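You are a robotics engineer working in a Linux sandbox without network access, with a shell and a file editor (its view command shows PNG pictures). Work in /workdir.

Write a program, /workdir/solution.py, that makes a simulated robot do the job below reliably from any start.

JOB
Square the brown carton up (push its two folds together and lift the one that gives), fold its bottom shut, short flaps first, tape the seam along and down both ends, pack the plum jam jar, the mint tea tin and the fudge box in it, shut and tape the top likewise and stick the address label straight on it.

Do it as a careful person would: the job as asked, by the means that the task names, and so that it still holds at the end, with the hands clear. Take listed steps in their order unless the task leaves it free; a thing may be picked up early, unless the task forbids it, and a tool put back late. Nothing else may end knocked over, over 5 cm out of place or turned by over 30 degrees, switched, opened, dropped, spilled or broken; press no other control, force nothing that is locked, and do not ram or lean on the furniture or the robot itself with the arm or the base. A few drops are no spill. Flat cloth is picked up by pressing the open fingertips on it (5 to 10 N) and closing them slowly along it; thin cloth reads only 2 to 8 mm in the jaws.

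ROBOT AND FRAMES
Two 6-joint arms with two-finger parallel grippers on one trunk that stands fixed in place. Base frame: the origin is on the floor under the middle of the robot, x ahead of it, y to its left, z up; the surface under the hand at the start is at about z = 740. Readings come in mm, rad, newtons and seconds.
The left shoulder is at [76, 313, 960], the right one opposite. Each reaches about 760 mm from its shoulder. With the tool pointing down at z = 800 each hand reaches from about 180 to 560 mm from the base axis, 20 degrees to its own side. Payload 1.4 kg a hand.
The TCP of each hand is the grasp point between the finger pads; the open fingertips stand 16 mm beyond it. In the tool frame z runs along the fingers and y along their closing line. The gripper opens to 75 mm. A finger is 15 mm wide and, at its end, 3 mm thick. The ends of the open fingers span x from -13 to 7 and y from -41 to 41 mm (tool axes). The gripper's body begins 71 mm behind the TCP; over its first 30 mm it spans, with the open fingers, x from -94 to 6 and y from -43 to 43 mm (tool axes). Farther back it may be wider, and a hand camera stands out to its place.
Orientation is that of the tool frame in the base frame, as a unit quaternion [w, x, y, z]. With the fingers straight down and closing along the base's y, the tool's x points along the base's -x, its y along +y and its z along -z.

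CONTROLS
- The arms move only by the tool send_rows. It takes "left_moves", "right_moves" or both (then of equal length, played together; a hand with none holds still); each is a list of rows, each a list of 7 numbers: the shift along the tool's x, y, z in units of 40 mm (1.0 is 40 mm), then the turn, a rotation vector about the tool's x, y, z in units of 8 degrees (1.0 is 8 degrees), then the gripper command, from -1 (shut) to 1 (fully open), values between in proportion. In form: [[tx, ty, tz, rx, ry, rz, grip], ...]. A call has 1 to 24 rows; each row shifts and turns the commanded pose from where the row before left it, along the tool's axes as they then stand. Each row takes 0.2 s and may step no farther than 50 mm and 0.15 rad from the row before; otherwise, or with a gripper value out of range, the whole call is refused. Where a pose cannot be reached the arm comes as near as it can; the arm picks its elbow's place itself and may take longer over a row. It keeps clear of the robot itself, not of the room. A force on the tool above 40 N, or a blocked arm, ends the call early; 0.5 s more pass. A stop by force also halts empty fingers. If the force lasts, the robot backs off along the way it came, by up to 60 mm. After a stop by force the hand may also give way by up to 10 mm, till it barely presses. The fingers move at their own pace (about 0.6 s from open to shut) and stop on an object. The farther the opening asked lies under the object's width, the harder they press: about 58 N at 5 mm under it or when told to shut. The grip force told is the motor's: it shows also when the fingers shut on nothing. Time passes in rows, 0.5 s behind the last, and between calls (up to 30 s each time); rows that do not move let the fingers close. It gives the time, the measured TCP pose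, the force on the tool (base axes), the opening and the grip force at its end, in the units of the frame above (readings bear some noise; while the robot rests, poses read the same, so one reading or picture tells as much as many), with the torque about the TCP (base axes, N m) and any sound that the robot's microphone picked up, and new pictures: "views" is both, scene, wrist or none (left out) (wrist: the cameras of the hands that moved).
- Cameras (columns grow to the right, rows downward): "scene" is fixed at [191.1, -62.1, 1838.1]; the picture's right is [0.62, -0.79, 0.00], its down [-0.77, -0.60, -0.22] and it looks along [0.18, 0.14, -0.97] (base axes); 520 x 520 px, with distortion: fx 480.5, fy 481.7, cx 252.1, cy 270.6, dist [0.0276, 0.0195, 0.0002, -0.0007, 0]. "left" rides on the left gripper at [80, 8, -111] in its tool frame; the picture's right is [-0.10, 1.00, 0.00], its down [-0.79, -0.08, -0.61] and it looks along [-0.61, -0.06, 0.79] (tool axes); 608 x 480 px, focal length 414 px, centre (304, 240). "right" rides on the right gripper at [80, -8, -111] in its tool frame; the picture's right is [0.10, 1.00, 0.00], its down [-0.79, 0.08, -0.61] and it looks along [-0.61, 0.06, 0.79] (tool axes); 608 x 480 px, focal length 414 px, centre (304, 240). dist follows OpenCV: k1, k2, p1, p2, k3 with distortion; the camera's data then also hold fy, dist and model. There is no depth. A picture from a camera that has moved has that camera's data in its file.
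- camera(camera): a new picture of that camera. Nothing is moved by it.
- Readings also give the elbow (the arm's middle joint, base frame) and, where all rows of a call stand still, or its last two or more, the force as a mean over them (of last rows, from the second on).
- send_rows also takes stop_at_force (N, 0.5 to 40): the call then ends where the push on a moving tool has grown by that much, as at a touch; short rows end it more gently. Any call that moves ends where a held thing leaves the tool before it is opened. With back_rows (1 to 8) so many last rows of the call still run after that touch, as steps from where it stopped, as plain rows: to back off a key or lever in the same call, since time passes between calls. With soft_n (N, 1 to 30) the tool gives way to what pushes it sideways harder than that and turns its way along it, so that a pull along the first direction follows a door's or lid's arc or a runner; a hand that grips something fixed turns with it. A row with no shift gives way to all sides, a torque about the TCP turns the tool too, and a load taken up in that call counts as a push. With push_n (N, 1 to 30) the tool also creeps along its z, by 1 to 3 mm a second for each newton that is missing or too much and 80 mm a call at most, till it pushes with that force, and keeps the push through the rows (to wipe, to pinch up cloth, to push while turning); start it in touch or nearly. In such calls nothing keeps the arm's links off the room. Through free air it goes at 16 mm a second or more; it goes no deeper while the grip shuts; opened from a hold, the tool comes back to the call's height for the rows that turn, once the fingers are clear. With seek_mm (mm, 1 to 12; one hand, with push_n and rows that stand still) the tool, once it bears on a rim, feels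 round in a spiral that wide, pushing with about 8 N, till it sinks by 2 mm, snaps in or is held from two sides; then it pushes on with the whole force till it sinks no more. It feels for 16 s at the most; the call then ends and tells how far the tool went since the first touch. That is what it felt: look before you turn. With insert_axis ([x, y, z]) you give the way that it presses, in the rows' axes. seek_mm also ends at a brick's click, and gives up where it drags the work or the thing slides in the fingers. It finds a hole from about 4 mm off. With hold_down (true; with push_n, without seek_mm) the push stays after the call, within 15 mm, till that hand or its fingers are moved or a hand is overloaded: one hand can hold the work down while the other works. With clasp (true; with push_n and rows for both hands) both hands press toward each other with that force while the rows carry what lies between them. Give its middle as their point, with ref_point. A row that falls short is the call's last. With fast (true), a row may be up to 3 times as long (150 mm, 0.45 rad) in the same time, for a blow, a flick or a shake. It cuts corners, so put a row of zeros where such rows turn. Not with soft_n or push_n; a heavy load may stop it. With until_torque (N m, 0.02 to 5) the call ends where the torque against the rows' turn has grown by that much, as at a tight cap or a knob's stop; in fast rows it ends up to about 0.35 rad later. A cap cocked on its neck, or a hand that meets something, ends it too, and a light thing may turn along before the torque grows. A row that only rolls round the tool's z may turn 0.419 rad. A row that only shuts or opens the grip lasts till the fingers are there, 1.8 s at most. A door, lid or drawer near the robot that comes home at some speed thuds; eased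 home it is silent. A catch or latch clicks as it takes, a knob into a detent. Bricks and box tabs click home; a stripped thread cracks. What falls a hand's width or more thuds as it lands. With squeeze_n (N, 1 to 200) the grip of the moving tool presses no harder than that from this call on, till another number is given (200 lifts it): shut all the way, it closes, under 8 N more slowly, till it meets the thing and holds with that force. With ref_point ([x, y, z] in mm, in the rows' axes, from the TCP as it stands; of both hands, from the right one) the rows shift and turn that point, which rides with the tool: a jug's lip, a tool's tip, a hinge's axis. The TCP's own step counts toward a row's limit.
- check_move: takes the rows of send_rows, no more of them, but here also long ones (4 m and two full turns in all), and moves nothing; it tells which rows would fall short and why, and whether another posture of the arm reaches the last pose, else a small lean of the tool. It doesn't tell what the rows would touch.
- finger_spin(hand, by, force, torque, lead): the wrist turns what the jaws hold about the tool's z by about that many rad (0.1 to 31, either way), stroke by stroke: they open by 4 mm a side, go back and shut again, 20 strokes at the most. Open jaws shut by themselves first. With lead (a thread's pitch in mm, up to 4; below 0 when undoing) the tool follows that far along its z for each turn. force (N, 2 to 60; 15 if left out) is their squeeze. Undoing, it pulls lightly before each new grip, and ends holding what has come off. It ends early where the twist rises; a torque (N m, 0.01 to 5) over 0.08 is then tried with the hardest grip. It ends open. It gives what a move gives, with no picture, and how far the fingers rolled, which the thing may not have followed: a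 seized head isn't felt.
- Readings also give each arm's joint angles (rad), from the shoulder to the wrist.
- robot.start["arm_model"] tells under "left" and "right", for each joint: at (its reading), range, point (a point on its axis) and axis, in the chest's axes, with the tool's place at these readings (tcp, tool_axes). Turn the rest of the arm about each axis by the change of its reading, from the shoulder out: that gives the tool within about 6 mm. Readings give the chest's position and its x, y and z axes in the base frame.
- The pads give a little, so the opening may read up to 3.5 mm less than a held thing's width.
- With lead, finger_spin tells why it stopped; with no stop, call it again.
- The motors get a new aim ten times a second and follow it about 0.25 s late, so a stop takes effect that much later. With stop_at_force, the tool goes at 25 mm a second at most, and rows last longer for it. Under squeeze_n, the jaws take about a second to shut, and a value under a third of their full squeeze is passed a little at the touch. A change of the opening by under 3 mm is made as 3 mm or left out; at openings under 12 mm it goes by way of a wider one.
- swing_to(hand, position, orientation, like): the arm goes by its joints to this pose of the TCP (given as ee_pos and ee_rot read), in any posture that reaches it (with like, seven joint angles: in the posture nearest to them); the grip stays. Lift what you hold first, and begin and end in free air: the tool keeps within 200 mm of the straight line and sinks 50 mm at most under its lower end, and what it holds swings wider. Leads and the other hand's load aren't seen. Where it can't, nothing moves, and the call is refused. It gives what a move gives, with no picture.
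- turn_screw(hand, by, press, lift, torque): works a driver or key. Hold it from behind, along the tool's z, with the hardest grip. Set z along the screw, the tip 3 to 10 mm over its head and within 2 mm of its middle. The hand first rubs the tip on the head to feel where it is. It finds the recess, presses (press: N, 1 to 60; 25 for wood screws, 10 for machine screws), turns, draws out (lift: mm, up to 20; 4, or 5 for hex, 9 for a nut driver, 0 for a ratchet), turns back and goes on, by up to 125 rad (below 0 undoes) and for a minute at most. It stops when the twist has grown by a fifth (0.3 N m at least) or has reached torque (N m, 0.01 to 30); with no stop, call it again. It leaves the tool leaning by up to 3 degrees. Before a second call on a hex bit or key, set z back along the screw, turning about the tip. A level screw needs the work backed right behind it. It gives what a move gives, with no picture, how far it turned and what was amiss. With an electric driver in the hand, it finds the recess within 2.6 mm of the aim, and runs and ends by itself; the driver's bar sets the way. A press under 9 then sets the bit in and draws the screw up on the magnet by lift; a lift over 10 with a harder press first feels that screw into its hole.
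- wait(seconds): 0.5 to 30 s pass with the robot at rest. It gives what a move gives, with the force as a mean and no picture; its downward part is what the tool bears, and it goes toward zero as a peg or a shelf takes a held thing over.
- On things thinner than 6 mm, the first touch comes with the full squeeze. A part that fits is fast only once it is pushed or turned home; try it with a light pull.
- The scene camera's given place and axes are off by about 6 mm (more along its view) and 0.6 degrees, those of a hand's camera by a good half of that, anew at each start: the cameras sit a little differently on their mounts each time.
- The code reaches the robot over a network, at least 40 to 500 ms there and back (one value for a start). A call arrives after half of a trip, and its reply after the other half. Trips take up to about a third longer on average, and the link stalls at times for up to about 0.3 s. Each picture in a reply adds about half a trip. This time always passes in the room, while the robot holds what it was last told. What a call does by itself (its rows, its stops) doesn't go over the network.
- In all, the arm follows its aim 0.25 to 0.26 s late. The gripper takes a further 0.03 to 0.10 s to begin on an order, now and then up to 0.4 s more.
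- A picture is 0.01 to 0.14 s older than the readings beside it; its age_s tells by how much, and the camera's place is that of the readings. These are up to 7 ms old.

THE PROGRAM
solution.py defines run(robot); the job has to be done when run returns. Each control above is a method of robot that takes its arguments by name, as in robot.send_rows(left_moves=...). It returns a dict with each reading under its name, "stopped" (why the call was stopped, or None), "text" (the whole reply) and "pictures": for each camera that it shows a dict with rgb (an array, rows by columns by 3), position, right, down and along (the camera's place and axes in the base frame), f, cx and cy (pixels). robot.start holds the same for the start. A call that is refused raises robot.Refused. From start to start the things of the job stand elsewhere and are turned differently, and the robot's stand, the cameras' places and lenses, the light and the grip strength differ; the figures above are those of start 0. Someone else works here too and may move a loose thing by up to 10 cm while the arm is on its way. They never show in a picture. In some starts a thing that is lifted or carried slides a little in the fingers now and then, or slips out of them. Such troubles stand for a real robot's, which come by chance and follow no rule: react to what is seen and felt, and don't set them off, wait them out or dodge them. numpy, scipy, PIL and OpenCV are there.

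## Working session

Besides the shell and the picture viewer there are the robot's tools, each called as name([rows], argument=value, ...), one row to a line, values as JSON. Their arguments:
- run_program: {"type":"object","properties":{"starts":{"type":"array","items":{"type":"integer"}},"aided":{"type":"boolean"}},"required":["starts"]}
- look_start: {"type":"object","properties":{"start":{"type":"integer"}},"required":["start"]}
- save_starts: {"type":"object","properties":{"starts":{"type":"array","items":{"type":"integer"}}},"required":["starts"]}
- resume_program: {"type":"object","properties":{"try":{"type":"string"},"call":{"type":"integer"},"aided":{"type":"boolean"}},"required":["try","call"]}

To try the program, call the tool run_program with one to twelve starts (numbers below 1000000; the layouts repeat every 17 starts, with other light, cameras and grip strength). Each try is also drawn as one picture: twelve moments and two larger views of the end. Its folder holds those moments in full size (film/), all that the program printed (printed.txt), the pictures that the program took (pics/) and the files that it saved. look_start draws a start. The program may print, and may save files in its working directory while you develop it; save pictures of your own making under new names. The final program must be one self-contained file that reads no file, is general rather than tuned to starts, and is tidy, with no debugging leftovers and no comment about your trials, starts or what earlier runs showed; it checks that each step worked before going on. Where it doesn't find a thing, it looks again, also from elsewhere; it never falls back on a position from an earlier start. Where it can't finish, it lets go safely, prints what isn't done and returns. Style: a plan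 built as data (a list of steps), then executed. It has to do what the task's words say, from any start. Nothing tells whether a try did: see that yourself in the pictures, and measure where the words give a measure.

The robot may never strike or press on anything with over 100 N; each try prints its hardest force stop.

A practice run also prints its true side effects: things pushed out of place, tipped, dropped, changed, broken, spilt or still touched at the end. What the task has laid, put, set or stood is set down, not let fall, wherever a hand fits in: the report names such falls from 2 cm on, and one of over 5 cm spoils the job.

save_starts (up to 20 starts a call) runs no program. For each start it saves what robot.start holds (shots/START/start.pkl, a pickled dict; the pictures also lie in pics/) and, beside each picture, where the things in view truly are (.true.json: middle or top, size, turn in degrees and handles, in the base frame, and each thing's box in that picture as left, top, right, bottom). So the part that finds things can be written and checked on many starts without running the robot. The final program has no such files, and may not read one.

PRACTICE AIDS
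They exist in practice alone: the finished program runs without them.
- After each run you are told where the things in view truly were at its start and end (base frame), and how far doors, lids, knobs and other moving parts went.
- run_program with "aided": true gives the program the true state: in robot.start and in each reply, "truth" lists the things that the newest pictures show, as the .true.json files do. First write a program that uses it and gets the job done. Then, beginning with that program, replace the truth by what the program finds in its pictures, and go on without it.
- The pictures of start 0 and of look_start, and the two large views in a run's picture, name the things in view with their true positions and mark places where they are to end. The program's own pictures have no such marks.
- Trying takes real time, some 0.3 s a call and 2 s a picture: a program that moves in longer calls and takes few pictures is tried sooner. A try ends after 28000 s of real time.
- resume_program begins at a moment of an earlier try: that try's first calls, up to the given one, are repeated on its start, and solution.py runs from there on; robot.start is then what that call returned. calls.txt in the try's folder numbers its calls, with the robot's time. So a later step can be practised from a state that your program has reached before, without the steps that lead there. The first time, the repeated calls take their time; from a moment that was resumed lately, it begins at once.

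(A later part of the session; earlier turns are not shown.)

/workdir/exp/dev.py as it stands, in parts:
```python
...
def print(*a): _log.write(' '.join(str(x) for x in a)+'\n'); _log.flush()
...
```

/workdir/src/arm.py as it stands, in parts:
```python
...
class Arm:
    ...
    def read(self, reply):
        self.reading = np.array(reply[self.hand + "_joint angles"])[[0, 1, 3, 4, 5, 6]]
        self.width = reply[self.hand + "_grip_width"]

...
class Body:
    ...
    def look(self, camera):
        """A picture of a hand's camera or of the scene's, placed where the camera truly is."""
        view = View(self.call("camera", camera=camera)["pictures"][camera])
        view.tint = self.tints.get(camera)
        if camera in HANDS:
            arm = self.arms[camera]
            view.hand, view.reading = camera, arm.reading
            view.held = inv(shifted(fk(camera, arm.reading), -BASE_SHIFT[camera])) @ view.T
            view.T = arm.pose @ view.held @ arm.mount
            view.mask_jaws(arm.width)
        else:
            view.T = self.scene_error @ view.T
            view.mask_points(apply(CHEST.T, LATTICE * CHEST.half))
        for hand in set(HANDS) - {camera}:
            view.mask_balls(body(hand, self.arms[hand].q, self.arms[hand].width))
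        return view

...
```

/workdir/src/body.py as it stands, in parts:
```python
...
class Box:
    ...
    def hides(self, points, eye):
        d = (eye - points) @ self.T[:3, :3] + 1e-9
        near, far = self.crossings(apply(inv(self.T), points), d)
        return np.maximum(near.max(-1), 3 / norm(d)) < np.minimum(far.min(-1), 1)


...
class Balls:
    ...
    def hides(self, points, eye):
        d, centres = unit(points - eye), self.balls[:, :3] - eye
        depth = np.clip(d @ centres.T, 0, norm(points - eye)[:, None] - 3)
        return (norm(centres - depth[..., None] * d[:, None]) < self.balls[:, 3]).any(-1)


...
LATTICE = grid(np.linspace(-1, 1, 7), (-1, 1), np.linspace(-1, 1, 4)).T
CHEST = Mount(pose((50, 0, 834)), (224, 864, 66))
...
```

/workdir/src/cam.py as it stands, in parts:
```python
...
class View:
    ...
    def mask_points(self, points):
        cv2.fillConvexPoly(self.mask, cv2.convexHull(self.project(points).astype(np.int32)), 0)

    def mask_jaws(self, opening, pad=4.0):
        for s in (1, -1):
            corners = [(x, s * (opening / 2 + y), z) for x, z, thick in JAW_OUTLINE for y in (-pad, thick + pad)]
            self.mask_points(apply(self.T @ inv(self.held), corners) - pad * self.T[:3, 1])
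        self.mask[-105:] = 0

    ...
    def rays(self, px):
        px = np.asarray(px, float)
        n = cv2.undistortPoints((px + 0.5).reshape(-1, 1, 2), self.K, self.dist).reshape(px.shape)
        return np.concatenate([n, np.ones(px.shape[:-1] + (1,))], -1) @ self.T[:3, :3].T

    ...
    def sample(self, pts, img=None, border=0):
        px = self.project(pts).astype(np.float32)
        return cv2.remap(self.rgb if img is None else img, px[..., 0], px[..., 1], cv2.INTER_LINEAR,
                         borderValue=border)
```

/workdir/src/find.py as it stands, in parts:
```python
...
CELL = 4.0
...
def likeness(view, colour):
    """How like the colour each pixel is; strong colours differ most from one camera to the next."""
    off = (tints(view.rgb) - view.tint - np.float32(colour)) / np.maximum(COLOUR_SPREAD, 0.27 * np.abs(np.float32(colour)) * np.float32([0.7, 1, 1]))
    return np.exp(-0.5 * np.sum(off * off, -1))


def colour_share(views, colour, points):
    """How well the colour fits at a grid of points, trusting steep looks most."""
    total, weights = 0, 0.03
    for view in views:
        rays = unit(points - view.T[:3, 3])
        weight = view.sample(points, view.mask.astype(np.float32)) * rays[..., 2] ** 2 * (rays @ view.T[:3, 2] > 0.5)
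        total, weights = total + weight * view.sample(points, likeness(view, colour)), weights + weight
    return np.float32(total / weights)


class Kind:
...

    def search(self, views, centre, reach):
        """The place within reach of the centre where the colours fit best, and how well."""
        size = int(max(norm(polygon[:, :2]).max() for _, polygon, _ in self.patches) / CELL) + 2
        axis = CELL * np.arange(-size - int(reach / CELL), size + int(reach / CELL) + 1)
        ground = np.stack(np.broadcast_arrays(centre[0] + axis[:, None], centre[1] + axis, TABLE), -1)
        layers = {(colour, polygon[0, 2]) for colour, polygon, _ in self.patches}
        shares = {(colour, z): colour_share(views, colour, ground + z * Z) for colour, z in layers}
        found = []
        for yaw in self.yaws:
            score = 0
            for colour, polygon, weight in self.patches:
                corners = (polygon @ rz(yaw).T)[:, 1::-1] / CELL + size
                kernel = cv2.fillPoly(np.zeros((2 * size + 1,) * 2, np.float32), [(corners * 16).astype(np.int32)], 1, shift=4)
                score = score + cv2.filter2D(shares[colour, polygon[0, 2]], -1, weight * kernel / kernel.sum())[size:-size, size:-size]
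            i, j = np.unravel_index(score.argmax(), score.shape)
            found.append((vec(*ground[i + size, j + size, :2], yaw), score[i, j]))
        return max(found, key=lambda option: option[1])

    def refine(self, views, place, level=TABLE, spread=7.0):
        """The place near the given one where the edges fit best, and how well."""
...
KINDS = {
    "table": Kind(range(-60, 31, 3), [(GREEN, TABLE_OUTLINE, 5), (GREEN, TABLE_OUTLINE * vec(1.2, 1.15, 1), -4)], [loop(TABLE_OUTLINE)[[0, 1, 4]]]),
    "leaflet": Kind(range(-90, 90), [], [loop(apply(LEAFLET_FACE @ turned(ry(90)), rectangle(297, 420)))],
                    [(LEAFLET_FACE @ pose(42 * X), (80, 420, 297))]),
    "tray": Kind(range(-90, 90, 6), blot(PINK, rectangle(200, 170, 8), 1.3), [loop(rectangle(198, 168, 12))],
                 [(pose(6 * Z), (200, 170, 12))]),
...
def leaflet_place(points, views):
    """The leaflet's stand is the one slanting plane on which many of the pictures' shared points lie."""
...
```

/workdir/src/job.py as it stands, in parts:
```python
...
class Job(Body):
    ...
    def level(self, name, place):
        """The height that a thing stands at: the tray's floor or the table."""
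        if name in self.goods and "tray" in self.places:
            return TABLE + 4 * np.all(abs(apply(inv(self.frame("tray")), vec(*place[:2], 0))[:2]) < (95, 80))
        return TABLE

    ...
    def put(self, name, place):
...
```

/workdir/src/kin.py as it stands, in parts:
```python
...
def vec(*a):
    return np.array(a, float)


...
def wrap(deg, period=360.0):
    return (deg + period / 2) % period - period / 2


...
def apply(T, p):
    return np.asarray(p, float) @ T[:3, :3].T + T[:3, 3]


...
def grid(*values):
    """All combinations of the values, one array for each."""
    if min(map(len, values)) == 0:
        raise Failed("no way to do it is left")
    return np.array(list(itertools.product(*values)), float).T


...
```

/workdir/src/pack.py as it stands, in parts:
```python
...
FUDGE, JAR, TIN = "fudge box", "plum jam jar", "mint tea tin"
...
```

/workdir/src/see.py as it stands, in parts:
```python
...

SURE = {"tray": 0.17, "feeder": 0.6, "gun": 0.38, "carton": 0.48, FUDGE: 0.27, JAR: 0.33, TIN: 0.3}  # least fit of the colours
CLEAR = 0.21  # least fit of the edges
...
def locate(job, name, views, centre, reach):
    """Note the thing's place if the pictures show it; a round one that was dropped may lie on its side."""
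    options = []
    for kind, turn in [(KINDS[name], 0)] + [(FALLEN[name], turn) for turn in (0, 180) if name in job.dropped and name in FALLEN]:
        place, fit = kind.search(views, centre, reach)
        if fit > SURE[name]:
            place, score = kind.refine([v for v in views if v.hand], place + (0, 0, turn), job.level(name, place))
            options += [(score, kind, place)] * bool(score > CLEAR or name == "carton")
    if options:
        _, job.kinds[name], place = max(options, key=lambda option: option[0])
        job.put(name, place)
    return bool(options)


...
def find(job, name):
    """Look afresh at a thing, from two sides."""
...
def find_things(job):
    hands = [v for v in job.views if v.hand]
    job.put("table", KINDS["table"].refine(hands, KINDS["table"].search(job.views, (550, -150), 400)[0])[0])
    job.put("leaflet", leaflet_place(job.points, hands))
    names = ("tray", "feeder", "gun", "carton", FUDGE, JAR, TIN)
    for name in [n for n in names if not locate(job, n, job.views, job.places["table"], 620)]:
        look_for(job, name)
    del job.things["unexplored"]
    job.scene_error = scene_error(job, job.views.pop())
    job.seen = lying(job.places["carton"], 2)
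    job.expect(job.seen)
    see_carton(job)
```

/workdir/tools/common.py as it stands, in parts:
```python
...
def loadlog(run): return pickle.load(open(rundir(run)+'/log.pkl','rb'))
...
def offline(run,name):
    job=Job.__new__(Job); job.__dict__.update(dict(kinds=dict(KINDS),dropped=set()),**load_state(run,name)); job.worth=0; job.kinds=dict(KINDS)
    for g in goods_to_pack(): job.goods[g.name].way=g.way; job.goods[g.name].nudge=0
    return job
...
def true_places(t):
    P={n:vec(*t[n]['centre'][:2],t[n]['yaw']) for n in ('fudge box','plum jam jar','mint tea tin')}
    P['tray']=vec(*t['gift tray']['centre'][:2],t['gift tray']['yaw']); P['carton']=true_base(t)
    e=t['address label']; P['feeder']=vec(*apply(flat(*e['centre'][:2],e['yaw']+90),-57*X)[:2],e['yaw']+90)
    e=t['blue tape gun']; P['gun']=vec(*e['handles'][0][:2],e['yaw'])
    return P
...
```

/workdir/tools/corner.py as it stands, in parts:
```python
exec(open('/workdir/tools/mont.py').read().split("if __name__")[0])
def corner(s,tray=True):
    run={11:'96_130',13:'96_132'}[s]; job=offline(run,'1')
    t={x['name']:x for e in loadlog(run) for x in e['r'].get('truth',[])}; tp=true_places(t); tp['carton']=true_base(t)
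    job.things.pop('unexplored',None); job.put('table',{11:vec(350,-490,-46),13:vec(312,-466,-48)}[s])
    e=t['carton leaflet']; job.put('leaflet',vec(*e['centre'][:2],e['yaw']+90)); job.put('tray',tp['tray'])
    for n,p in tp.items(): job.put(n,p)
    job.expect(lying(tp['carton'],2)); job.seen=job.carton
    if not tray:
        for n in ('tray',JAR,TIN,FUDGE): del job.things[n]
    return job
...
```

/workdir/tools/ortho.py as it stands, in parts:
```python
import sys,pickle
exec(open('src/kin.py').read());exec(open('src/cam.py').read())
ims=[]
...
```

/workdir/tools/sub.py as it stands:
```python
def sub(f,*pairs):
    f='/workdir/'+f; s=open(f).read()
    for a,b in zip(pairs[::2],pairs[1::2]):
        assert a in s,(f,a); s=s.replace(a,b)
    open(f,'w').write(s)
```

View /tmp/v.png

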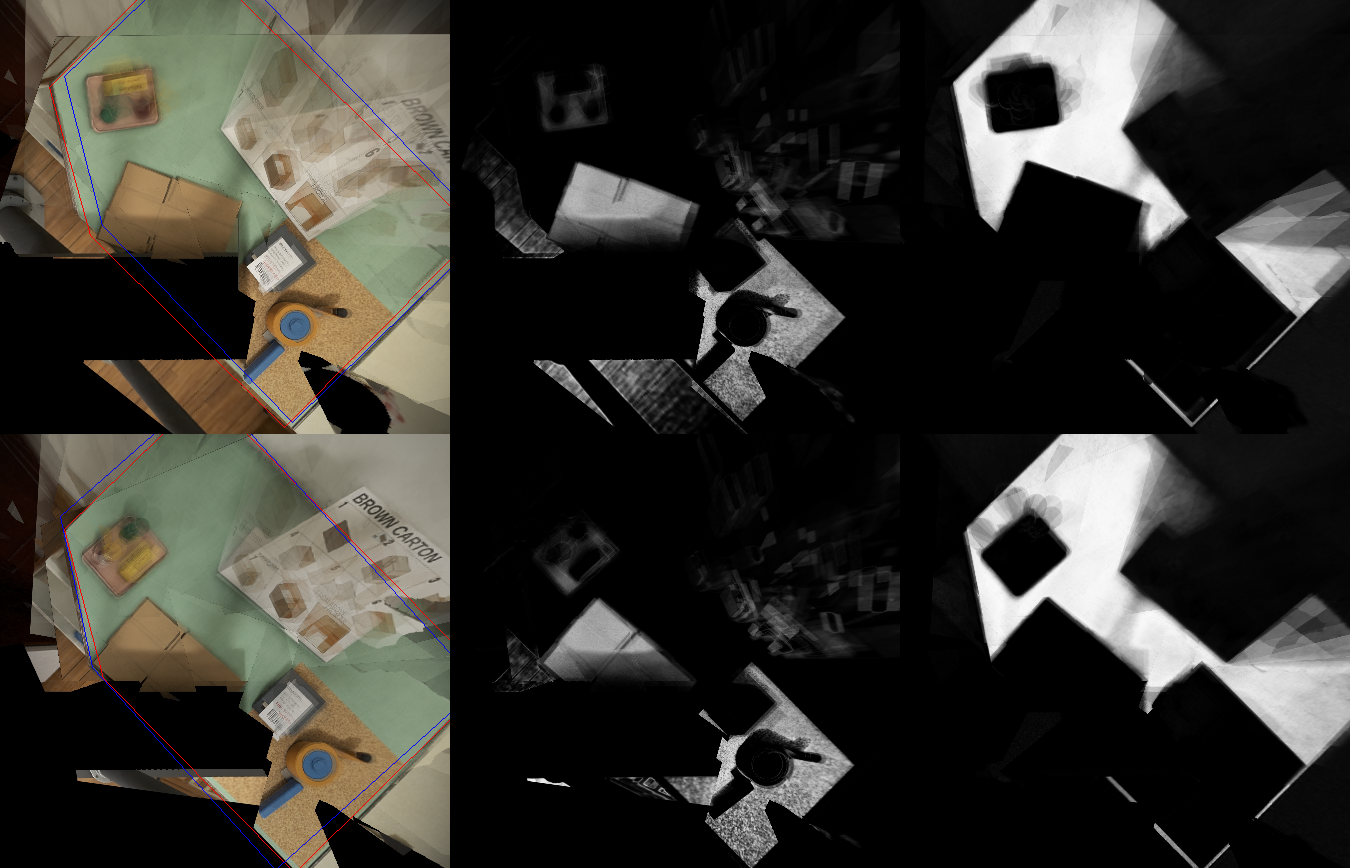

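```bash
cd /workdir && cp -r src old/src_1810 && cat src/body.py | sed -n 1,125p; cat src/square.py
```

```text
# ---------------------------------------------------------------- shapes and clearance

TABLE = 740.0
OPEN = 75.0
TIP = vec(-3.0, 0.0, 16.0)
TOE = vec(5.0, 0.0, 15.0)  # the corner of the fingers' ends on the camera's side
FINGERTIP = np.array([  # x, y beyond the pad, z, radius
    [-10, 1.5, 13, 3], [4, 1.5, 13, 3], [-15, 3, 4, 4], [-6, 3, 4, 4], [3, 3, 4, 4]], float)
FINGER = np.array([
    [-22, 5, -7, 6], [-11, 5, -7, 6], [1, 5, -7, 6], [-33, 8, -21, 8], [-17, 8, -21, 8], [-1, 8, -21, 8],
    [-50, 10, -37, 10], [-27, 10, -37, 10], [-3, 10, -37, 10], [-86, 12, -54, 13], [-60, 12, -54, 13],
    [-33, 12, -54, 13], [-6, 12, -54, 13], [3, 20, -54, 5], [3, 15, -38, 4]], float)
PALM = np.array([[x, y, -72, 15] for x in (-83, -46, -9) for y in (-31, 0, 31)]
                + [[x, y, -62, 6] for x in (-90, 2) for y in (-39, 39)] + [[-84, 0, -94, 16], [-44, 0, -105, 31], [-44, 0, -135, 31], [-44, 0, -168, 31]]
                + [[x, 0, -118, 7] for x in (0, 20, 40, 60)] + [[85, 0, -116, 18]], float)
N_TIP, N_FINGER = 2 * len(FINGERTIP), 2 * (len(FINGERTIP) + len(FINGER))
LINK_RADII = vec(38, 36, 30, 36, 36, 32, 32, 34, 38, 42, 48, 40, 40, 50, 50)
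NOTHING = np.zeros((0, 4))


YAW, LEAN, TWIST = grid(range(-180, 180, 15), range(0, 91, 10), range(-180, 180, 20))
YAW, LEAN, TWIST = (a[(LEAN > 0) | (YAW == 0)] for a in (YAW, LEAN, TWIST))
ATTITUDES = down(YAW, LEAN, TWIST - YAW)


def tip_at(p, R):
    """The tool pose that puts the middle of the fingers' ends at p."""
    return pose(np.asarray(p, float) - R @ TIP, R)


def overhang(normal, R):
    """How far the corners of the shut fingers' ends stand out against a surface's normal."""
    return np.sum(np.abs(np.sum(R * normal[..., None], -2)) * vec(9, 3, 0), -1, keepdims=True)


def touch_at(p, normal, R):
    """The tool pose in which the shut fingers' ends just touch a surface at p."""
    return tip_at(p + normal * overhang(normal, R), R)


def toes(p, towards, slant, lean, side):
    """Poses with the toe at p, the fingers' flat slanting towards a direction, and the fingers leaning across it."""
    R = axes_zx(towards * sin(slant)[:, None] - Z * cos(slant)[:, None], side[:, None] * np.cross(Z, towards)) @ ry(-lean)
    return pose(p - R @ TOE, R)


def hand_balls(opening):
    jaws = [(part + vec(0, opening / 2, 0, 0)) * vec(1, s, 1, 1) for part in (FINGERTIP, FINGER) for s in (1, -1)]
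    return np.vstack(jaws + [PALM])


def placed(T, balls):
    p = balls[:, :3] @ np.swapaxes(T[..., :3, :3], -1, -2) + T[..., None, :3, 3]
    return np.concatenate([p, np.broadcast_to(balls[:, 3:], p.shape[:-1] + (1,))], -1)


def body(hand, q, opening, load=NOTHING):
    """Spheres round the fingertips, the fingers, the hand, the arm and the load, in this order."""
    T, p, a = chain(hand, q)
    p, a = np.moveaxis(p, -2, 0), np.moveaxis(a, -2, 0)
    ahead = -SIDE[hand] * a[4]
    pts = [p[4] + ahead * 50, p[4] + ahead * 72, (p[3] + p[4]) / 2, p[3] + a[3] * 15, p[3] - a[3] * 15]
    pts += [p[3] + (p[2] - p[3]) * s for s in (0.15, 0.32, 0.5, 0.7, 0.85, 1.0)]
    pts += [p[2] + (p[1] - p[2]) * s for s in (0.3, 0.6, 1.0)] + [p[0] - 40 * Z]
    pts = np.stack(pts, -2)
    links = np.concatenate([pts, np.broadcast_to(LINK_RADII[:, None], pts.shape[:-1] + (1,))], -1)
    return np.concatenate([placed(T, hand_balls(opening)), links, placed(T, load)], -2)


def bulky(balls):
    """The robot keeps its arms' links farther from each other than they need to be."""
    return balls + np.interp(balls[..., 3:], (20, 30, 38, 42), (4, 10, 12, 28)) * vec(0, 0, 0, 1)


class Box:
    def __init__(self, T, size):
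        self.T, self.half = T, np.asarray(size, float) / 2

    def bounds(self):
        return self.T[:3, 3] + np.outer((-1, 1), np.abs(self.T[:3, :3]) @ self.half)

    def beyond(self, points):
        return np.abs(self.T[:3, :3].T @ (points - self.T[:3, 3:])) - self.half[:, None]

    def distances(self, balls):
        """The gap to each ball; here the balls stand in columns."""
        d = self.beyond(balls[:3])
        return np.sqrt(np.sum(np.maximum(d, 0) ** 2, 0)) + np.minimum(d.max(0), 0) - balls[3]

    def crossings(self, start, d):
        return np.sort([(-self.half - start) / d, (self.half - start) / d], 0)

    def hides(self, points, eye):
        d = (eye - points) @ self.T[:3, :3] + 1e-9
        near, far = self.crossings(apply(inv(self.T), points), d)
        return np.maximum(near.max(-1), 3 / norm(d)) < np.minimum(far.min(-1), 1)


class Cylinder(Box):
    def beyond(self, points):
        x, y, z = self.T[:3, :3].T @ (points - self.T[:3, 3:])
        return np.array([np.hypot(x, y), np.abs(z)]) - self.half[1:, None]

    def crossings(self, start, d):
        p, v = start[:, :2], d[:, :2]
        middle = -np.sum(p * v, 1) / np.sum(v * v, 1)
        width = np.sqrt(np.maximum((self.half[0] - 1) ** 2 - norm(p + middle[:, None] * v) ** 2, 0)) / norm(v)
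        return np.stack([(middle - width, middle + width), super().crossings(start, d)[..., 2]], -1)


class Balls:
    def __init__(self, balls):
        self.balls = balls

    def bounds(self):
        return np.min(self.balls[:, :3] - self.balls[:, 3:], 0), np.max(self.balls[:, :3] + self.balls[:, 3:], 0)

    def distances(self, balls):
        gaps = cdist(self.balls[:, :3], balls[:3].T)
        gaps -= self.balls[:, 3:]
        return gaps.min(0) - balls[3]

    def hides(self, points, eye):
        d, centres = unit(points - eye), self.balls[:, :3] - eye

# ---------------------------------------------------------------- squaring the carton

TABLE_FRICTION = 0.55
FLAP_END = HALF_DEPTH[0] + FLAP
LOOSE, LOOSENED, PAST_SQUARE, FULLY_BENT, WALL_SPRING = 8.0, 44.0, 104.0, 138.0, 45.0
CREASE_FORCE, ASTRIDE = 5.0, 60.0
BUT_CARTON = dict(but=("arm", "carton"), touching=("table",))


def lying(place, shear):
    return Carton(lying_pose(place, shear), shear)


def along_short_wall(shear, radius=SHORT, out=BOARD):
    """A point on the short wall that rises, in the frame of the wall that lies on the table."""
    return vec(0, -LONG / 2 - radius * cos(shear) - out * sin(shear), TABLE + BOARD + radius * sin(shear) - out * cos(shear))


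def to_far_fold(shear):
    return unit(vec(0, LONG + SHORT * cos(shear), -SHORT * sin(shear)))


def drag(way):
    return 5 * (1.1 * TABLE_FRICTION * unit(way[2] - way[1] + 1e-6) - Z)


def plan_slide(job, carton, goal):
    start, end, paths = flat(*carton.base()), flat(*goal), {}
    for share in (0.25, 0.5, 0.75):
        job.need_room(lying(carton.base() * (1 - share) + goal * share, 2).shapes(), 0, 0.3)
    job.worth -= norm((goal - carton.base()) / (400, 400, 80))
    top = TABLE + 2 * BOARD + SHORT * sin(carton.shear) * vec(0.2, 1)
    for hand, y, z in zip(HANDS, (80, -150), top):
        spots = np.array([[apply(F, (x, y, z + up)) for F, up in ((start, 50), (start, 0), (end, 0), (end, 50))]
                          for x in (0, 45, 95)])
        options = touch_at(spots[:, None], Z, ATTITUDES[:, None]).reshape(-1, 4, 4, 4)
        other = body("left", ik("left", paths["left"]), 0).reshape(-1, 4) if paths else None
        paths[hand] = job.best(hand, options, 0, np.add.outer((0, 0.2, 0.5), LEAN / 60).ravel(), other=other, push=drag(spots[0]),
                               but=("carton",) if paths else ("arm", "carton"), touching=("table",))
    return paths


def slide(job, goal):
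    """Press on the flat carton with both hands and draw it to the goal."""
    paths = plan_slide(job, job.carton, goal)
    job.reach({h: P[0] for h, P in paths.items()}, 0)
    job.move(step=8, hold=1, **{h: [P[1], loaded(h, P[1], -5 * Z), *loaded(h, P[1:3], drag(P[:, :3, 3]))] for h, P in paths.items()})
    job.move(step=12, **{h: [loaded(h, P[2], -3 * Z), P[2], P[3]] for h, P in paths.items()})
    job.expect(lying(goal, 2))


def feel_beside(job, outward, **poses):
    """Set the fingertips on the table beside the carton; one that lands on the carton is set down farther out."""
    job.reach({h: shifted(T, 40 * Z) for h, T in poses.items()}, 0)
    landed = job.feel_down(**poses)
    high = {h: apply(T, TOE)[2] > TABLE + 8.5 for h, T in landed.items()}
    if any(high.values()):
        job.move(step=8, **{h: shifted(T, 20 * Z) for h, T in landed.items()})
        landed = job.feel_down(**{h: shifted(T, 8 * high[h] * outward[h]) for h, T in poses.items()})
    return landed.values()


def plan_loosening(job, carton):
    F = flat(*carton.base())
    slant, lean, side = grid((17, 22, 27, 32), range(0, 61, 10), (1, -1))
    pin = apply(F, (-FLAP_END - 9, -15, TABLE + 3))
    options = shifted(toes(pin, F[:3, 0], slant, lean, side)[:, None], [0 * Z, -12 * F[:3, 0], 40 * Z])
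    left, *_ = job.best("left", options, 0, abs(slant - 27) / 20 + abs(lean - 15) / 100, want=12, push=np.outer((-11, 0, 0), Z), **BUT_CARTON)
    along, slant, lean, side = grid((-34, -20), (21, 28, 35, 42), range(0, 61, 10), (1, -1))
    folds = apply(F, vec(0, -LONG / 2 - SHORT - 10, TABLE + 3) + np.outer(along, X))
    right, _ = job.best("right", shifted(toes(folds, F[:3, 1], slant, lean, side)[:, None], [0 * Z, 40 * Z]), 0,
                        abs(slant - 42) / 30 + abs(lean - 10) / 60 + abs(along + 20) / 100, want=12, **BUT_CARTON)
    job.need_table(pin, folds[0])
    return dict(left=left, right=right)


def loosen(job):
    """Dead flat, the folds only lock when pushed: hold the lower flap by its bare rim and raise the free fold."""
    ahead, across = flat(*job.carton.base())[:3, :2].T
    left, right = feel_beside(job, dict(left=-ahead, right=-across), **plan_loosening(job, job.carton))
    job.move(step=6, left=[shifted(left, 6 * Z), shifted(left, 6 * Z - 12 * ahead)], right=[shifted(right, 2 * Z)] * 2)
    job.ease(left=shifted(left, 6 * Z + 3 * ahead))
    job.move(step=3, hold=1, left=shifted(left, 6 * Z + 15 * ahead))
    pin = pose(job.arms["left"].pose[:3, 3] - 3 * Z + 3 * ahead, left[:3, :3])
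    job.move(step=4, hold=1, left=[pin, loaded("left", pin, ahead - 11 * Z, TOE)])
    pinned = 0.3 < (apply(job.arms["left"].pose, TOE) - apply(left, TOE))[2] < 6.5
    right = shifted(right, 1.5 * Z + 9 * across)
    turn = flat(0, 0, bearing(ahead))[:3, :3]

    def lifted(shear):
        push = min(2 + shear / 6, 6) * turn @ to_far_fold(shear)
        way = turn @ (along_short_wall(shear) - along_short_wall(2))
        return loaded("right", shifted(right, way), push + Z, TOE), loaded("left", pin, ahead - 11 * Z - push * vec(0.5, 0.5, 0), TOE)

    if pinned:
        job.move(step=3, right=right)
        arc = [lifted(s) for s in np.linspace(2, LOOSENED, 8)]
        job.move(step=6, hold=3, right=[a[0] for a in arc], left=[a[1] for a in arc])
        job.move(step=10, right=[a[0] for a in arc[:1:-1]], left=[a[1] for a in arc[:1:-1]])
    job.move(step=10, left=[pin, shifted(pin, 6 * Z - 15 * ahead), shifted(pin, 50 * Z - 25 * ahead)],
             right=[shifted(right, 20 * Z - 5 * across), shifted(right, 25 * Z - 10 * across), shifted(right, 60 * Z - 10 * across)])
    if not pinned:
        raise Failed("the fingertip missed the lower flap's rim")
    job.expect(lying(job.carton.base(), 14))


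def plan_stop(job, carton):
    """The left hand's pose with its fingertips on the table behind the fold that is to stay."""
    F = flat(*carton.base())
    stop = apply(F, (-15, LONG / 2 + 8, TABLE + 3))
    job.need_table(stop)
    slant, lean, side = grid((22, 30, 38, 46), range(0, 61, 10), (1, -1))
    options = shifted(toes(stop, -F[:3, 1], slant, lean, side)[:, None], [0 * Z, 40 * Z])
    return job.best("left", options, 0, abs(slant - 42) / 25 + lean / 100, want=12, push=np.outer((1, 0), -9 * Z - 4 * F[:3, 1]),
                    **BUT_CARTON)[0]


def bend_against_stop(job, stop, way, opening, pushes):
    """Set the left hand down as a stop, and push the free fold along its way; gives the left hand's way back."""
    stop, = feel_beside(job, dict(left=rz(job.carton.base()[2]) @ Y), left=stop)
    job.move(step=8, left=loaded("left", stop, -9 * Z, TOE))
    job.reach(dict(right=way[0]), opening)
    job.ease(right=way[1])
    job.move(step=7, hold=1, right=loaded("right", way[2:], pushes, TOE),
             left=[loaded("left", stop, -9 * Z - min(norm(push[:2]), 4) * 0.6 * unit(push * (1, 1, 0)), TOE) for push in pushes])
    return [stop, shifted(stop @ pose(-15 * Z), 5 * Z), stop @ pose(-70 * Z)]


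def across_carton(carton, sizes, dips):
    """Forces towards the fold that stays."""
    return np.c_[0 * sizes, sizes * cos(dips), -sizes * sin(dips)] @ rz(carton.base()[2]).T


def plan_pushing(job, carton):
    F = flat(*carton.base())
    shears = np.linspace(carton.shear, PAST_SQUARE, int(PAST_SQUARE - carton.shear) // 7 + 2)
    for s in shears[::-5]:
        job.need_room(lying(carton.base(), s).shapes(), -5, 5 / len(shears))
    spots = [along_short_wall(s) + vec(-15, 1, -12) if s < 90 else along_short_wall(s, SHORT - 12) - 15 * X for s in shears]
    spots = apply(F, [spots[0] + (0, -14, 45), spots[0] - 14 * Y] + spots)
    spots[:, 2] = np.maximum(spots[:, 2], TABLE + 6)
    slant, lean, side = grid((2, 8, 14, 20), range(0, 61, 10), (1, -1))
    options = np.stack([toes(p, F[:3, 1], slant, lean, side) for p in spots], 1)
    way = job.best("right", options, 0, abs(slant - 14) / 20 + abs(lean - 10) / 100, want=12, **BUT_CARTON)
    return plan_stop(job, carton), way, shears


def push_folds(job):
    """One hand stops a fold; the other pushes the opposite fold towards it and lifts it till the carton is square."""
    stop, way, shears = plan_pushing(job, job.carton)
    sizes = np.interp(shears, (shears[0], shears[0] + 25, 100), (2, 6.5, 5.5))
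    away = bend_against_stop(job, stop, way, 0, across_carton(job.carton, sizes, np.interp(shears, (0, 90, 104), (-4, 27, 39))))
    job.call("wait", seconds=3)
    back = shifted(way[2:][shears > shears[-1] - 62][::-1], rz(job.carton.base()[2]) @ Y * -4)
    job.move(step=8, right=[*back, shifted(back[-1], rz(job.carton.base()[2]) @ (0, -15, 45))])
    job.move(step=10, left=away)
    job.expect(lying(job.carton.base(), 55))


def plan_setting(job, carton):
    """The right hand's lower finger pushes the short wall up; past square the upper one comes to bear on the top."""
    F = flat(*carton.base())
    shears = np.r_[np.linspace(min(carton.shear, 80), 88, 4), 96, PAST_SQUARE, 115, 126, FULLY_BENT]
    for s in shears[3::2]:
        job.need_room(lying(carton.base(), s).shapes(), -5, 0.6)
    dips = np.interp(shears, (35, 55, 88, 100, 135), (28, 40, 45, 63, 71))
    spots = [along_short_wall(s, SHORT - 25) + vec(-15, ASTRIDE / 2 * sin(dip), ASTRIDE / 2 * cos(dip)) for s, dip in zip(shears, dips)]
    lean, side = grid(range(0, 61, 10), (1, -1))
    options = np.stack([toes(apply(F, p), F[:3, 1], 90 - dip + 0 * lean, lean, side) for p, dip in zip(spots, dips)], 1)
    start = shifted(options[:, 0], F[:3, :3] @ (along_short_wall(shears[0], 0, 8) - along_short_wall(shears[0], 0, 0)))
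    options = np.concatenate([np.stack([shifted(start, F[:3, :3] @ vec(0, -cos(dips[0]), sin(dips[0])) * 65), start], 1), options], 1)
    way = job.best("right", options, ASTRIDE, abs(lean - 10) / 100, want=12, **BUT_CARTON)
    return plan_stop(job, carton), way, shears


def set_square(job):
    """The creases spring back, so bend the carton well past square; pressed steeply, it then stays without the stop."""
    stop, way, shears = plan_setting(job, job.carton)
    dips, n = np.interp(shears, (55, 88, 100), (-10, 25, 76)), np.sum(shears <= PAST_SQUARE)
    sizes = CREASE_FORCE / np.maximum(cos(dips - shears + 90), 0.53)
    pushes = across_carton(job.carton, sizes * np.clip((shears - shears[0] + 5) / WALL_SPRING, 0, 1), dips)
    away = bend_against_stop(job, stop, way[:n + 2], ASTRIDE, pushes[:n])
    job.move(step=10, left=away)
    job.expect(lying(job.carton.base(), PAST_SQUARE))
    job.park("left")
    job.move(step=7, hold=1, right=loaded("right", way[n + 2:], pushes[n:], TOE))
    job.call("wait", seconds=10)
    easing = loaded("right", way[2:], pushes * np.clip((shears - FULLY_BENT) / WALL_SPRING + 1, 0, 1)[:, None], TOE)[3:]
    job.move(step=8, right=[*easing[::-1], shifted(easing[0], rz(job.carton.base()[2]) @ (0, -45, 35))])
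    job.expect(lying(job.carton.base(), 90))
```

```bash
cd /workdir && sed -n 1,140p src/watch.py; cat src/carton.py
```

```text
# ---------------------------------------------------------------- watching the carton

PANEL_CORNERS = np.array([[(-a, 0, low), (-a, 0, high), (a, 0, high), (a, 0, low)] for a, low, high in
                          [*zip(WALL_LENGTH / 2 + 2, -HALF_DEPTH, HALF_DEPTH), *((a / 2 - BOARD, 0, FLAP) for a in np.tile(WALL_LENGTH, 2))]])
FLAP_ANGLES = np.arange(-30.0, 106, 3)


def brownness(view):
    """For each pixel, from -1 to 1, whether it shows board, which is redder in the shade."""
    red, blue, light = np.moveaxis(tints(view.rgb) - view.tint, -1, 0)
    shade = np.clip(-0.7 - light, 0, 1)
    off = np.hypot((red - 0.37 - 0.1 * shade) / (0.07 + 0.1 * shade), (blue + 0.15 + 0.3 * shade) / (0.09 + 0.3 * shade))
    return np.float32(np.maximum(np.tanh(2 * (1.5 - off)), likeness(view, ORANGE) * 2 - 1) * view.mask)


class CartonFit:
    """The carton in its pictures. It keeps to the side that it stands on; free are x, y, yaw, shear and the upper flaps."""

    def __init__(self, views, expected, start=None):
        self.views, self.expected, self.given = views, expected, start or expected
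        self.lies, self.open = abs(self.given.T[2, 1]) > 0.5, bool(self.given.T[2, 2] > 0.9 and expected.flaps[:4].min() < 80)
        self.start = np.r_[self.given.base() if self.lies else (*self.given.T[:2, 3], 0), self.given.shear, self.given.flaps[:4]]
        self.browns = [cv2.resize(brownness(v), None, fx=0.25, fy=0.25, interpolation=cv2.INTER_AREA) for v in views]

    def parts(self, x):
        x = np.moveaxis(x, -1, 0)
        T = lying_pose(x[:3], x[3]) if self.lies else flat(*x[:3]) @ shifted(self.given.T, -self.given.T[:3, 3] * (1, 1, 0))
        return T, x[3], np.stack(np.broadcast_arrays(*x[4:], *self.given.flaps[4:]), -1)

    def carton(self, x):
        return Carton(*self.parts(x))

    def corners(self, x, depth=BOARD):
        T, shear, flaps = self.parts(x)
        frames = T[..., None, :, :] @ panel_frames(shear, flaps)
        return (PANEL_CORNERS - depth * Y) @ np.swapaxes(frames[..., :3, :3], -1, -2) + frames[..., None, :3, 3]

    def outline(self, x):
        outer, inner = loop(self.corners(x)), loop(self.corners(x, 0))
        return np.concatenate([e.reshape(len(x), -1, 2, 3) for e in (outer[:, :4], outer[:, 4:, :3], inner[:, 4:, :3])], 1)

    def cover(self, x, layers=None):
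        """How much brown the carton covers in the pictures, less what it covers of other colours, in dm2."""
        corners, score = self.corners(x, BOARD / 2), np.zeros(len(x))
        for view, brown in zip(self.views, layers or self.browns):
            scale = (4 * norm(self.given.T[:3, 3] - view.T[:3, 3]) / view.K[0, 0] / 100) ** 2
            for n, panels in enumerate(((view.project(corners) - 1.5) * 4).astype(np.int32)):
                filled = np.zeros_like(brown)
                for panel in panels:
                    cv2.fillConvexPoly(filled, panel, 1, shift=4)
                score[n] += scale * np.vdot(filled, brown)
        return score

    def roughly(self, reach):
        """The carton by its colour alone, and how brown it shows (up to 1)."""
        spread = vec(reach, reach, reach / 3, 30 if self.lies else 3, *[25 if self.open else 1] * 4)
        rng, mean, cov = np.random.default_rng(2), self.start, np.diag(np.square(spread))
        for n in range(12):
            x = rng.multivariate_normal(mean, cov, 150 if n else 15 * reach)
            x[0], x[:, 3] = mean, np.maximum(x[:, 3], 2)
            x[:, :2] = np.clip(x[:, :2], self.start[:2] - 2 * reach, self.start[:2] + 2 * reach)
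            best = x[np.argsort(0.02 * np.sum(((x - self.start) / spread) ** 2, 1) - self.cover(x))[:20]]
            mean, cov = best.mean(0), 0.7 * np.cov(best.T) + 0.3 * cov
        return self.carton(mean), self.cover(best[:1])[0] / (self.cover(best[:1], [abs(brown) for brown in self.browns])[0] + 0.1)

    def by_edges(self, x, spread):
        dead_flat = self.lies and x[3] < 6.5
        free = np.r_[1, 1, 1, not dead_flat, [self.open] * 4]
        x = np.where(free, x, np.r_[x[:3], 2, self.expected.flaps[:4]])
        return fit_outline(self.views, self.outline, x, spread * np.maximum(free, 1e-3), lambda x: self.carton(x).shapes(), 9, 150)

    def flap_angle(self, x, k):
        """The angle at which a flap's edges show best, where they are in sight and no other edge runs along them."""
        options = np.tile(x, (len(FLAP_ANGLES), 1))
        options[:, 4 + k] = FLAP_ANGLES
        edges = loop(self.corners(options, BOARD / 2))
        points, tangents = along_segments(edges[:, 4 + k, :3], 7)
        others = along_segments(np.delete(edges[0], 4 + k, 0).reshape(1, -1, 2, 3), 3)[0][0]
        covers = self.carton(x).shapes(but=(4 + k,))
        score = 30 * self.cover(options) - np.minimum(abs(FLAP_ANGLES - self.expected.flaps[k]), 20) / 7
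        for view in self.views:
            seen = in_sight(view, points.reshape(-1, 3), covers).reshape(points.shape[:2])
            taken = cdist(view.project(points[seen]), view.project(np.vstack([others[in_sight(view, others, covers)], 9e3 * Z]))).min(1) < 2.5
            strength = edge_strength(view, points, tangents, 1.3)[seen] - 0.12
            score += np.bincount(np.nonzero(seen)[0], np.where(taken, np.minimum(strength, 0.04), strength), len(score))
        return FLAP_ANGLES[score.argmax()]

    def refined(self, x):
        for spread in (vec(5, 5, 2.5, 3, *[5] * 4), vec(2.5, 2.5, 1, 2, *[3] * 4)):
            for k in (0, 2, 1, 3) * self.open:
                x[4 + k] = self.flap_angle(x, k)
            x, score = self.by_edges(x, spread)
        return self.carton(x), score

    def closely(self):
        """The carton by its edges, and how well they show."""
        starts = [self.start.copy(), self.by_edges(self.start, vec(7, 7, 3, 3, *[8] * 4))[0]]
        return max(map(self.refined, starts), key=lambda option: option[1])


def guesses_at(job):
    """How the carton may stand: as it was meant to, as it stood before a turn, or toppled off its end."""
    carton, guesses = job.carton, [job.carton]
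    if abs(job.seen.T[2] - carton.T[2])[:3].max() > 0.5:
        guesses.append(job.seen)
    if abs(carton.T[2, 0]) > 0.5:
        place = *(carton.T[:2, 3] + 60 * carton.T[:2, 2]), bearing(carton.T[:, 2])
        guesses.append(Carton(upright(place, True), 90, np.roll(carton.flaps, 4)))
    return guesses


def see_carton(job):
    """Look at the carton from afar, then from above on both sides; it may not be as it was meant to be."""
    if job.seen is job.carton and job.seen_at == job.moves:
        return
    clear_hands(job)
    free = [hand for hand in HANDS if not job.arms[hand].holds]
    views = [job.look(camera) for camera in ("scene", *free)]
    guesses, options = guesses_at(job), []
    for reach in (30, 70):
        if not any(option[2] > 0.75 for option in options):
            options += [(guess, *CartonFit(views, guess).roughly(reach)) for guess in guesses]
    guess, carton, _ = max(options, key=lambda option: option[2])
    job.expect(carton)
    middle = corners(carton).mean(0)
    for hand in free:
        with contextlib.suppress(Failed):
            views.append(job.look_at(hand, middle, 430, bearing(middle - arm_base(hand)) + 15 * SIDE[hand], 55))
    fits = [CartonFit(views, guess, carton).closely()]
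    if fits[0][1] < 0.25:
        fits += [CartonFit(views, guess, CartonFit(views, guess).roughly(70)[0]).closely() for guess in guesses]
    carton, score = max(fits, key=lambda fit: fit[1])
    if score < 0.18:
        job.expect(guesses[0])
        raise Failed("the carton does not stand as it should")
    job.expect(carton)
    job.seen, job.seen_at, job.views = carton, job.moves, views



# ---------------------------------------------------------------- the carton's shape

LONG, SHORT, BOARD, FLAP = 220.0, 150.0, 3.5, 76.0
WALL_LENGTH = vec(LONG, SHORT, LONG, SHORT)
HALF_DEPTH = vec(50.5, 47.0, 50.5, 47.0)
LYING = np.column_stack([-Y, Z, -X])


def panel_frames(shear, flaps):
    """Frames of the four walls, then of the upper and the lower flaps: x along the hinge, y inward, z outward."""
    shear, flaps = np.asarray(shear, float)[..., None], np.asarray(flaps, float)
    across = vec(-1, 0, 1, 0) * SHORT / 2
    walls = flat(vec(0, 1, 0, -1) * LONG / 2 + across * cos(shear), across * sin(shear),
                 vec(0, 0, 180, 180) + vec(0, 1, 0, 1) * shear)
    upper = walls @ pose(HALF_DEPTH[:, None] * Z, rx(-flaps[..., :4]))
    lower = walls @ turned(ry(180)) @ pose(HALF_DEPTH[:, None] * Z, rx(-flaps[..., 4:]))
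    return np.concatenate(np.broadcast_arrays(walls, upper, lower), -3)


def lying_pose(place, shear):
    """The carton's frame when it lies on the wall whose middle is at place (x, y, yaw), its bottom to the robot."""
    offset = np.stack(np.broadcast_arrays(0.0, -SHORT / 2 * cos(shear), TABLE + BOARD + SHORT / 2 * sin(shear)), -1)
    return flat(*place) @ pose(offset, LYING)


class Carton:
    """Walls 0 and 2 are the long ones. Flaps 0 to 3 are at the end being worked on; 0 degrees is open, 90 shut."""

    def __init__(self, T, shear=90.0, flaps=(0,) * 8):
        self.T, self.shear, self.flaps = T, shear, np.array(flaps, float)

    @property
    def taped(self):
        return self.flaps[4:].min() > 60

    def frames(self):
        return self.T @ panel_frames(self.shear, self.flaps)

    def shapes(self, but=()):
        parts = [((0, -BOARD / 2, 0), (a, BOARD, 2 * h)) for a, h in zip(WALL_LENGTH, HALF_DEPTH)]
        parts += [((0, -BOARD / 2, FLAP / 2), (a - 2 * BOARD, BOARD, FLAP)) for a in np.tile(WALL_LENGTH, 2)]
        return [Box(F @ pose(p), size) for k, (F, (p, size)) in enumerate(zip(self.frames(), parts)) if k not in but]

    def base(self):
        """Place (x, y, yaw) of the wall that the lying carton rests on."""
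        return vec(*self.frames()[0, :2, 3], bearing(-self.T[:3, 2]))
```

```bash
cd /workdir && python3 - <<'E'
exec(open('tools/sub.py').read().split("if __name__")[0])
sub('src/cam.py','''    def mask_jaws(self''','''    def mask_box(self, box):
        (h, w), eye = self.mask.shape, self.T[:3, 3]
        hidden = box.hides(eye + 3000 * self.rays(grid(range(2, w, 4), range(2, h, 4)).T), eye).reshape(-1, len(range(2, h, 4)))
        self.mask[cv2.resize(np.uint8(hidden.T), (w, h)) > 0] = 0

    def mask_jaws(self''')
sub('src/arm.py','''            view.mask_points(apply(CHEST.T, LATTICE * CHEST.half))
''','''        view.mask_box(CHEST)
''')
sub('src/find.py','''    """How well the colour fits at a grid of points, trusting steep looks most."""''','''    """How well the colour fits at a grid of points, trusting steep looks most; with no colour, how well they are seen."""''',
'weight * view.sample(points, likeness(view, colour)), weights','weight * (view.sample(points, likeness(view, colour)) if colour else 1), weights',
'''    def search(self, views, centre, reach):
        """The place within reach of the centre where the colours fit best, and how well."""''','''    def search(self, views, centre, reach, table=None):
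        """The place within reach of the centre where the colours fit best, and how well; half the thing may be hidden."""''',
'''        found = []
        for yaw''','''        seen, found = colour_share(views, None, ground), []
        if table is not None:
            inside = cv2.fillPoly(np.zeros_like(seen), [np.int32((table - ground[0, 0, :2])[:, ::-1] / CELL)], 1)
            shares = {layer: share * inside for layer, share in shares.items()}
        for yaw''',
'''                score = score + cv2.filter2D(shares[colour, polygon[0, 2]], -1, weight * kernel / kernel.sum())[size:-size, size:-size]''',
'''                share, shown = (cv2.filter2D(layer, -1, kernel / kernel.sum()) for layer in (shares[colour, polygon[0, 2]], seen))
                score = score + (weight * share / np.maximum(shown, 0.5))[size:-size, size:-size]''')
sub('src/see.py','kind.search(views, centre, reach)','kind.search(views, centre, reach, job.table)')
E
grep -n "def grid" -A3 src/kin.py
cat > /tmp/a.py <<'E'
exec(open('/workdir/tools/corner.py').read())
def f(run):
    job=offline(run,'1'); V=job.views
    for v in V: v.mask_box(CHEST); v.edges=None
    t={x['name']:x for e in loadlog(run)[:110] for x in e['r'].get('truth',[])}
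    t0={}
    for e in loadlog(run)[:60]:
        for x in e['r'].get('truth',[]): t0[x['name']]=x
    P=true_places(t0); hands=[v for v in V if v.hand]
    a=KINDS['table'].search(V,(550,-150),400); p,sc=KINDS['table'].refine(hands,a[0]); job.put('table',p)
    o=f'{run} table {p.round()} {sc:.2f}'
    lf=leaflet_place(job.points,hands); e=t0['carton leaflet']; o+=f' leaf {(lf-vec(*e["centre"][:2],e["yaw"]+90)).round()}\n   '
    for n in ("tray","feeder","gun","carton",FUDGE,JAR,TIN):
        pl,fit=KINDS[n].search(V,p,620,job.table); pl,sc=KINDS[n].refine(hands,pl,job.level(n,pl)); job.put(n,pl); e=pl-P[n]; e[2]=wrap(e[2],180)*(n not in(JAR,TIN))
        o+=f' {n[:4]} {fit:.2f}/{sc:.2f}'+(f' {e.round()}' if abs(e).max()>3 else '')
    print(o,flush=True)
for r in sys.argv[1:]: f(r)
E
python3 /tmp/a.py 108_232 108_249 108_266 > /tmp/o1 2>&1 & python3 /tmp/a.py 108_234 108_251 108_268 > /tmp/o2 2>&1; wait; cat /tmp/o1 /tmp/o2; ls runs | grep ^106
```

```text
147:def grid(*values):
148-    """All combinations of the values, one array for each."""
149-    if min(map(len, values)) == 0:
150-        raise Failed("no way to do it is left")
108_232 table [ 326. -447.  -45.] 0.32 leaf [-8. 14.  2.]
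    tray 0.26/0.31 [-2. -3.  0.] feed 1.00/0.71 gun 0.75/0.55 [-1. -7.  1.] cart 0.31/0.42 [-3. -7.  2.] fudg 0.49/0.34 plum 0.53/0.33 mint 0.55/0.30
108_249 table [ 336. -459.  -45.] 0.30 leaf [-10.   9.   0.]
    tray 0.30/0.31 feed 1.03/0.64 gun 0.86/0.47 [-4. -6.  1.] cart 0.37/0.38 [-1. -5.  0.] fudg 0.51/0.30 plum 0.56/0.30 mint 0.55/0.31
108_266 table [ 333. -455.  -45.] 0.35 leaf [-10.   9.   1.]
    tray 0.28/0.33 [-7. -1. -0.] feed 1.00/0.67 gun 0.68/0.58 [-2. -5.  1.] cart 0.33/0.08 [-403. -173.   71.] fudg 0.54/0.39 plum 0.53/0.36 mint 0.54/0.35
108_234 table [ 294. -487.  -46.] 0.40 leaf [-19.  12.   0.]
    tray 0.28/0.47 feed 1.17/0.51 gun 0.72/0.55 cart 0.31/0.40 fudg 0.57/0.61 plum 0.48/0.32 mint 0.54/0.35
108_251 table [ 298. -488.  -46.] 0.41 leaf [-19.  19.  -0.]
    tray 0.28/0.47 feed 0.98/0.71 gun 0.80/0.63 cart 0.24/0.18 [-492. -549.   86.] fudg 0.57/0.63 plum 0.45/0.32 mint 0.52/0.36 [3. 2. 0.]
108_268 table [ 290. -485.  -45.] 0.42 leaf [-17.  10.   1.]
    tray 0.30/0.43 feed 1.02/0.56 gun 0.73/0.63 cart 0.50/0.20 [-425. -195.   78.] fudg 0.58/0.63 plum 0.47/0.33 mint 0.55/0.37
106_start221
106_start222
106_start223
106_start224
106_start225
106_start226
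106_start227
106_start229
106_start231
106_start233
106_start235
106_start237
```

```bash
cd /workdir && python3 - <<'E'
exec(open('tools/sub.py').read().split("if __name__")[0])
sub('src/find.py','''"""The place within reach of the centre where the colours fit best, and how well; half the thing may be hidden."""''','''"""The places within reach of the centre where the colours fit best, and how well; half the thing may be hidden."""''',
'''        seen, found = colour_share(views, None, ground), []''','''        seen, scores = colour_share(views, None, ground), []''',
'''            shares = {layer: share * inside for layer, share in shares.items()}''','''            seen, shares = np.maximum(seen, 1 - inside), {layer: share * inside for layer, share in shares.items()}''',
'''            i, j = np.unravel_index(score.argmax(), score.shape)
            found.append((vec(*ground[i + size, j + size, :2], yaw), score[i, j]))
        return max(found, key=lambda option: option[1])''','''            scores.append(score)
        best = np.max(scores, 0)
        peaks = sorted(np.argwhere(best == cv2.dilate(best, np.ones((41, 41)))), key=lambda peak: -best[tuple(peak)])
        return [(vec(*ground[i + size, j + size, :2], self.yaws[np.argmax([score[i, j] for score in scores])]), best[i, j]) for i, j in peaks[:4]]''')
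sub('src/see.py','''        place, fit = kind.search(views, centre, reach, job.table)
        if fit > SURE[name]:
            place, score = kind.refine([v for v in views if v.hand], place + (0, 0, turn), job.level(name, place))
            options += [(score, kind, place)] * bool(score > CLEAR or name == "carton")''','''        for place, fit in kind.search(views, centre, reach, job.table):
            if fit > SURE[name]:
                place, score = kind.refine([v for v in views if v.hand], place + (0, 0, turn), job.level(name, place))
                options += [(score * fit, kind, place)] * bool(score > CLEAR)''','"carton": 0.48','"carton": 0.2','search(job.views, (550, -150), 400)[0])[0])','search(job.views, (550, -150), 400)[0][0])[0])')
E
cat > /tmp/a.py <<'E'
exec(open('/workdir/tools/corner.py').read())
def f(run):
    job=offline(run,'1'); V=job.views
    for v in V: v.mask_box(CHEST); v.edges=None
    t0={}
    for e in loadlog(run)[:60]:
        for x in e['r'].get('truth',[]): t0[x['name']]=x
    P=true_places(t0); hands=[v for v in V if v.hand]
    a=KINDS['table'].search(V,(550,-150),400)[0]; p,sc=KINDS['table'].refine(hands,a[0]); job.put('table',p)
    o=f'{run} '
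    for n in ("tray","feeder","gun","carton",FUDGE,JAR,TIN):
        o+=' '+n[:4]
        for k,(pl,fit) in enumerate(KINDS[n].search(V,p,620,job.table)):
            if k and fit<SURE[n]*0.8: break
            pl,sc=KINDS[n].refine(hands,pl,job.level(n,pl)); e=pl-P[n]; e[2]=wrap(e[2],180)*(n not in(JAR,TIN))
            if abs(e).max()<20: job.put(n,pl)
            o+=f' {fit*100:.0f}/{sc*100:.0f}'+('X' if abs(e).max()>20 else f'!{abs(e).max():.0f}' if abs(e).max()>4 else '')
    print(o,flush=True)
for r in sys.argv[1:]: f(r)
E
python3 /tmp/a.py 108_232 108_249 108_266 106_221 106_222 106_223 106_224 106_225 106_226 > /tmp/o1 2>&1 & python3 /tmp/a.py 108_234 108_251 108_268 106_227 106_229 106_231 106_233 106_235 106_237 > /tmp/o2 2>&1; wait; cat /tmp/o1 /tmp/o2
```

```text
108_232  tray 26/31 feed 100/71 gun 75/55!7 45/47X cart 31/42!7 26/7X 26/3X 23/30X fudg 49/34 plum 53/33 mint 55/30
108_249  tray 30/31 feed 103/64 61/11X gun 86/47!6 47/35X cart 39/15X 37/38!5 36/9X 31/14X fudg 51/30 plum 56/30 mint 55/31
108_266  tray 28/33!7 feed 100/67 gun 68/58!5 42/42X cart 34/8X 33/44!5 30/8X 30/5X fudg 54/39 plum 53/36 mint 54/35
106_221  tray 36/37 feed 98/68 50/6X gun 59/52 37/41X 37/41X cart 66/44!12 40/15X 37/11X 24/6X fudg 53/63 plum 56/37 mint 57/42
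106_222  tray 35/42 feed 106/62 gun 68/53 cart 64/43X 36/13X 34/10X 27/3X fudg 58/62 plum 51/36 mint 66/46
106_223  tray 35/38!6 feed 101/70 gun 68/50 38/35X cart 70/45!18 41/18X 24/6X fudg 56/37!4 plum 57/36 mint 61/39
106_224  tray 36/41!5 24/12X feed 47/6X gun 4/5X cart 69/40!5 31/7X 29/5X fudg 57/65 plum 60/39 mint 66/47
106_225  tray 33/38!10 feed 111/71 48/16X gun 49/60 38/43X cart 74/47 41/10X 33/26X 33/38X fudg 51/65 plum 63/39!7 mint 67/42
106_226  tray 32/43!5 feed 91/63 gun 63/49 35/33X cart 54/49!5 27/22X 24/6X 22/20X fudg 52/59 plum 59/40 mint 37/36
108_234  tray 28/47 feed 117/51 gun 72/55 40/38X cart 34/40 30/18X 24/37X 23/18X fudg 57/61 plum 48/32 mint 54/35
108_251  tray 28/47 feed 98/71 gun 80/63 44/43X cart 32/18X 22/39X 22/19X 22/43 fudg 57/63 plum 45/32 mint 52/36
108_268  tray 30/43 feed 102/56 80/37X gun 73/63 40/44X cart 41/12X 39/19X 39/47 36/17X fudg 58/63 plum 47/33 mint 55/37
106_227  tray 36/51 feed 102/71 gun 67/56 42/46X 41/41X cart 74/52 37/23X 30/10X 29/11X fudg 51/50 plum 47/43 mint 61/43
106_229  tray 38/47!5 feed 107/72 86/4X 48/0X gun 69/52 43/41X 43/33X cart 68/50X 43/14X 29/14X fudg 58/64 plum 61/45!4 mint 64/42
106_231  tray 33/47 feed 101/67 52/14X gun 69/52 40/34X cart 68/49!4 34/24X 26/15X 26/29X fudg 55/66 plum 49/43 mint 42/38
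106_233  tray 36/40 feed 104/67 gun 66/50 39/33X cart 69/42 45/16X 31/10X 28/9X fudg 56/38 plum 56/20 mint 45/29
106_235  tray 34/46 feed 103/68 52/13X gun 62/56!9 40/44X 39/40X cart 50/54!5 38/20X 26/6X fudg 60/63 plum 68/36 mint 60/42
106_237  tray 35/40!4 feed 104/71 gun 73/51 40/34X cart 67/48 29/9X 28/19X fudg 66/62 plum 53/34 mint 61/37
```

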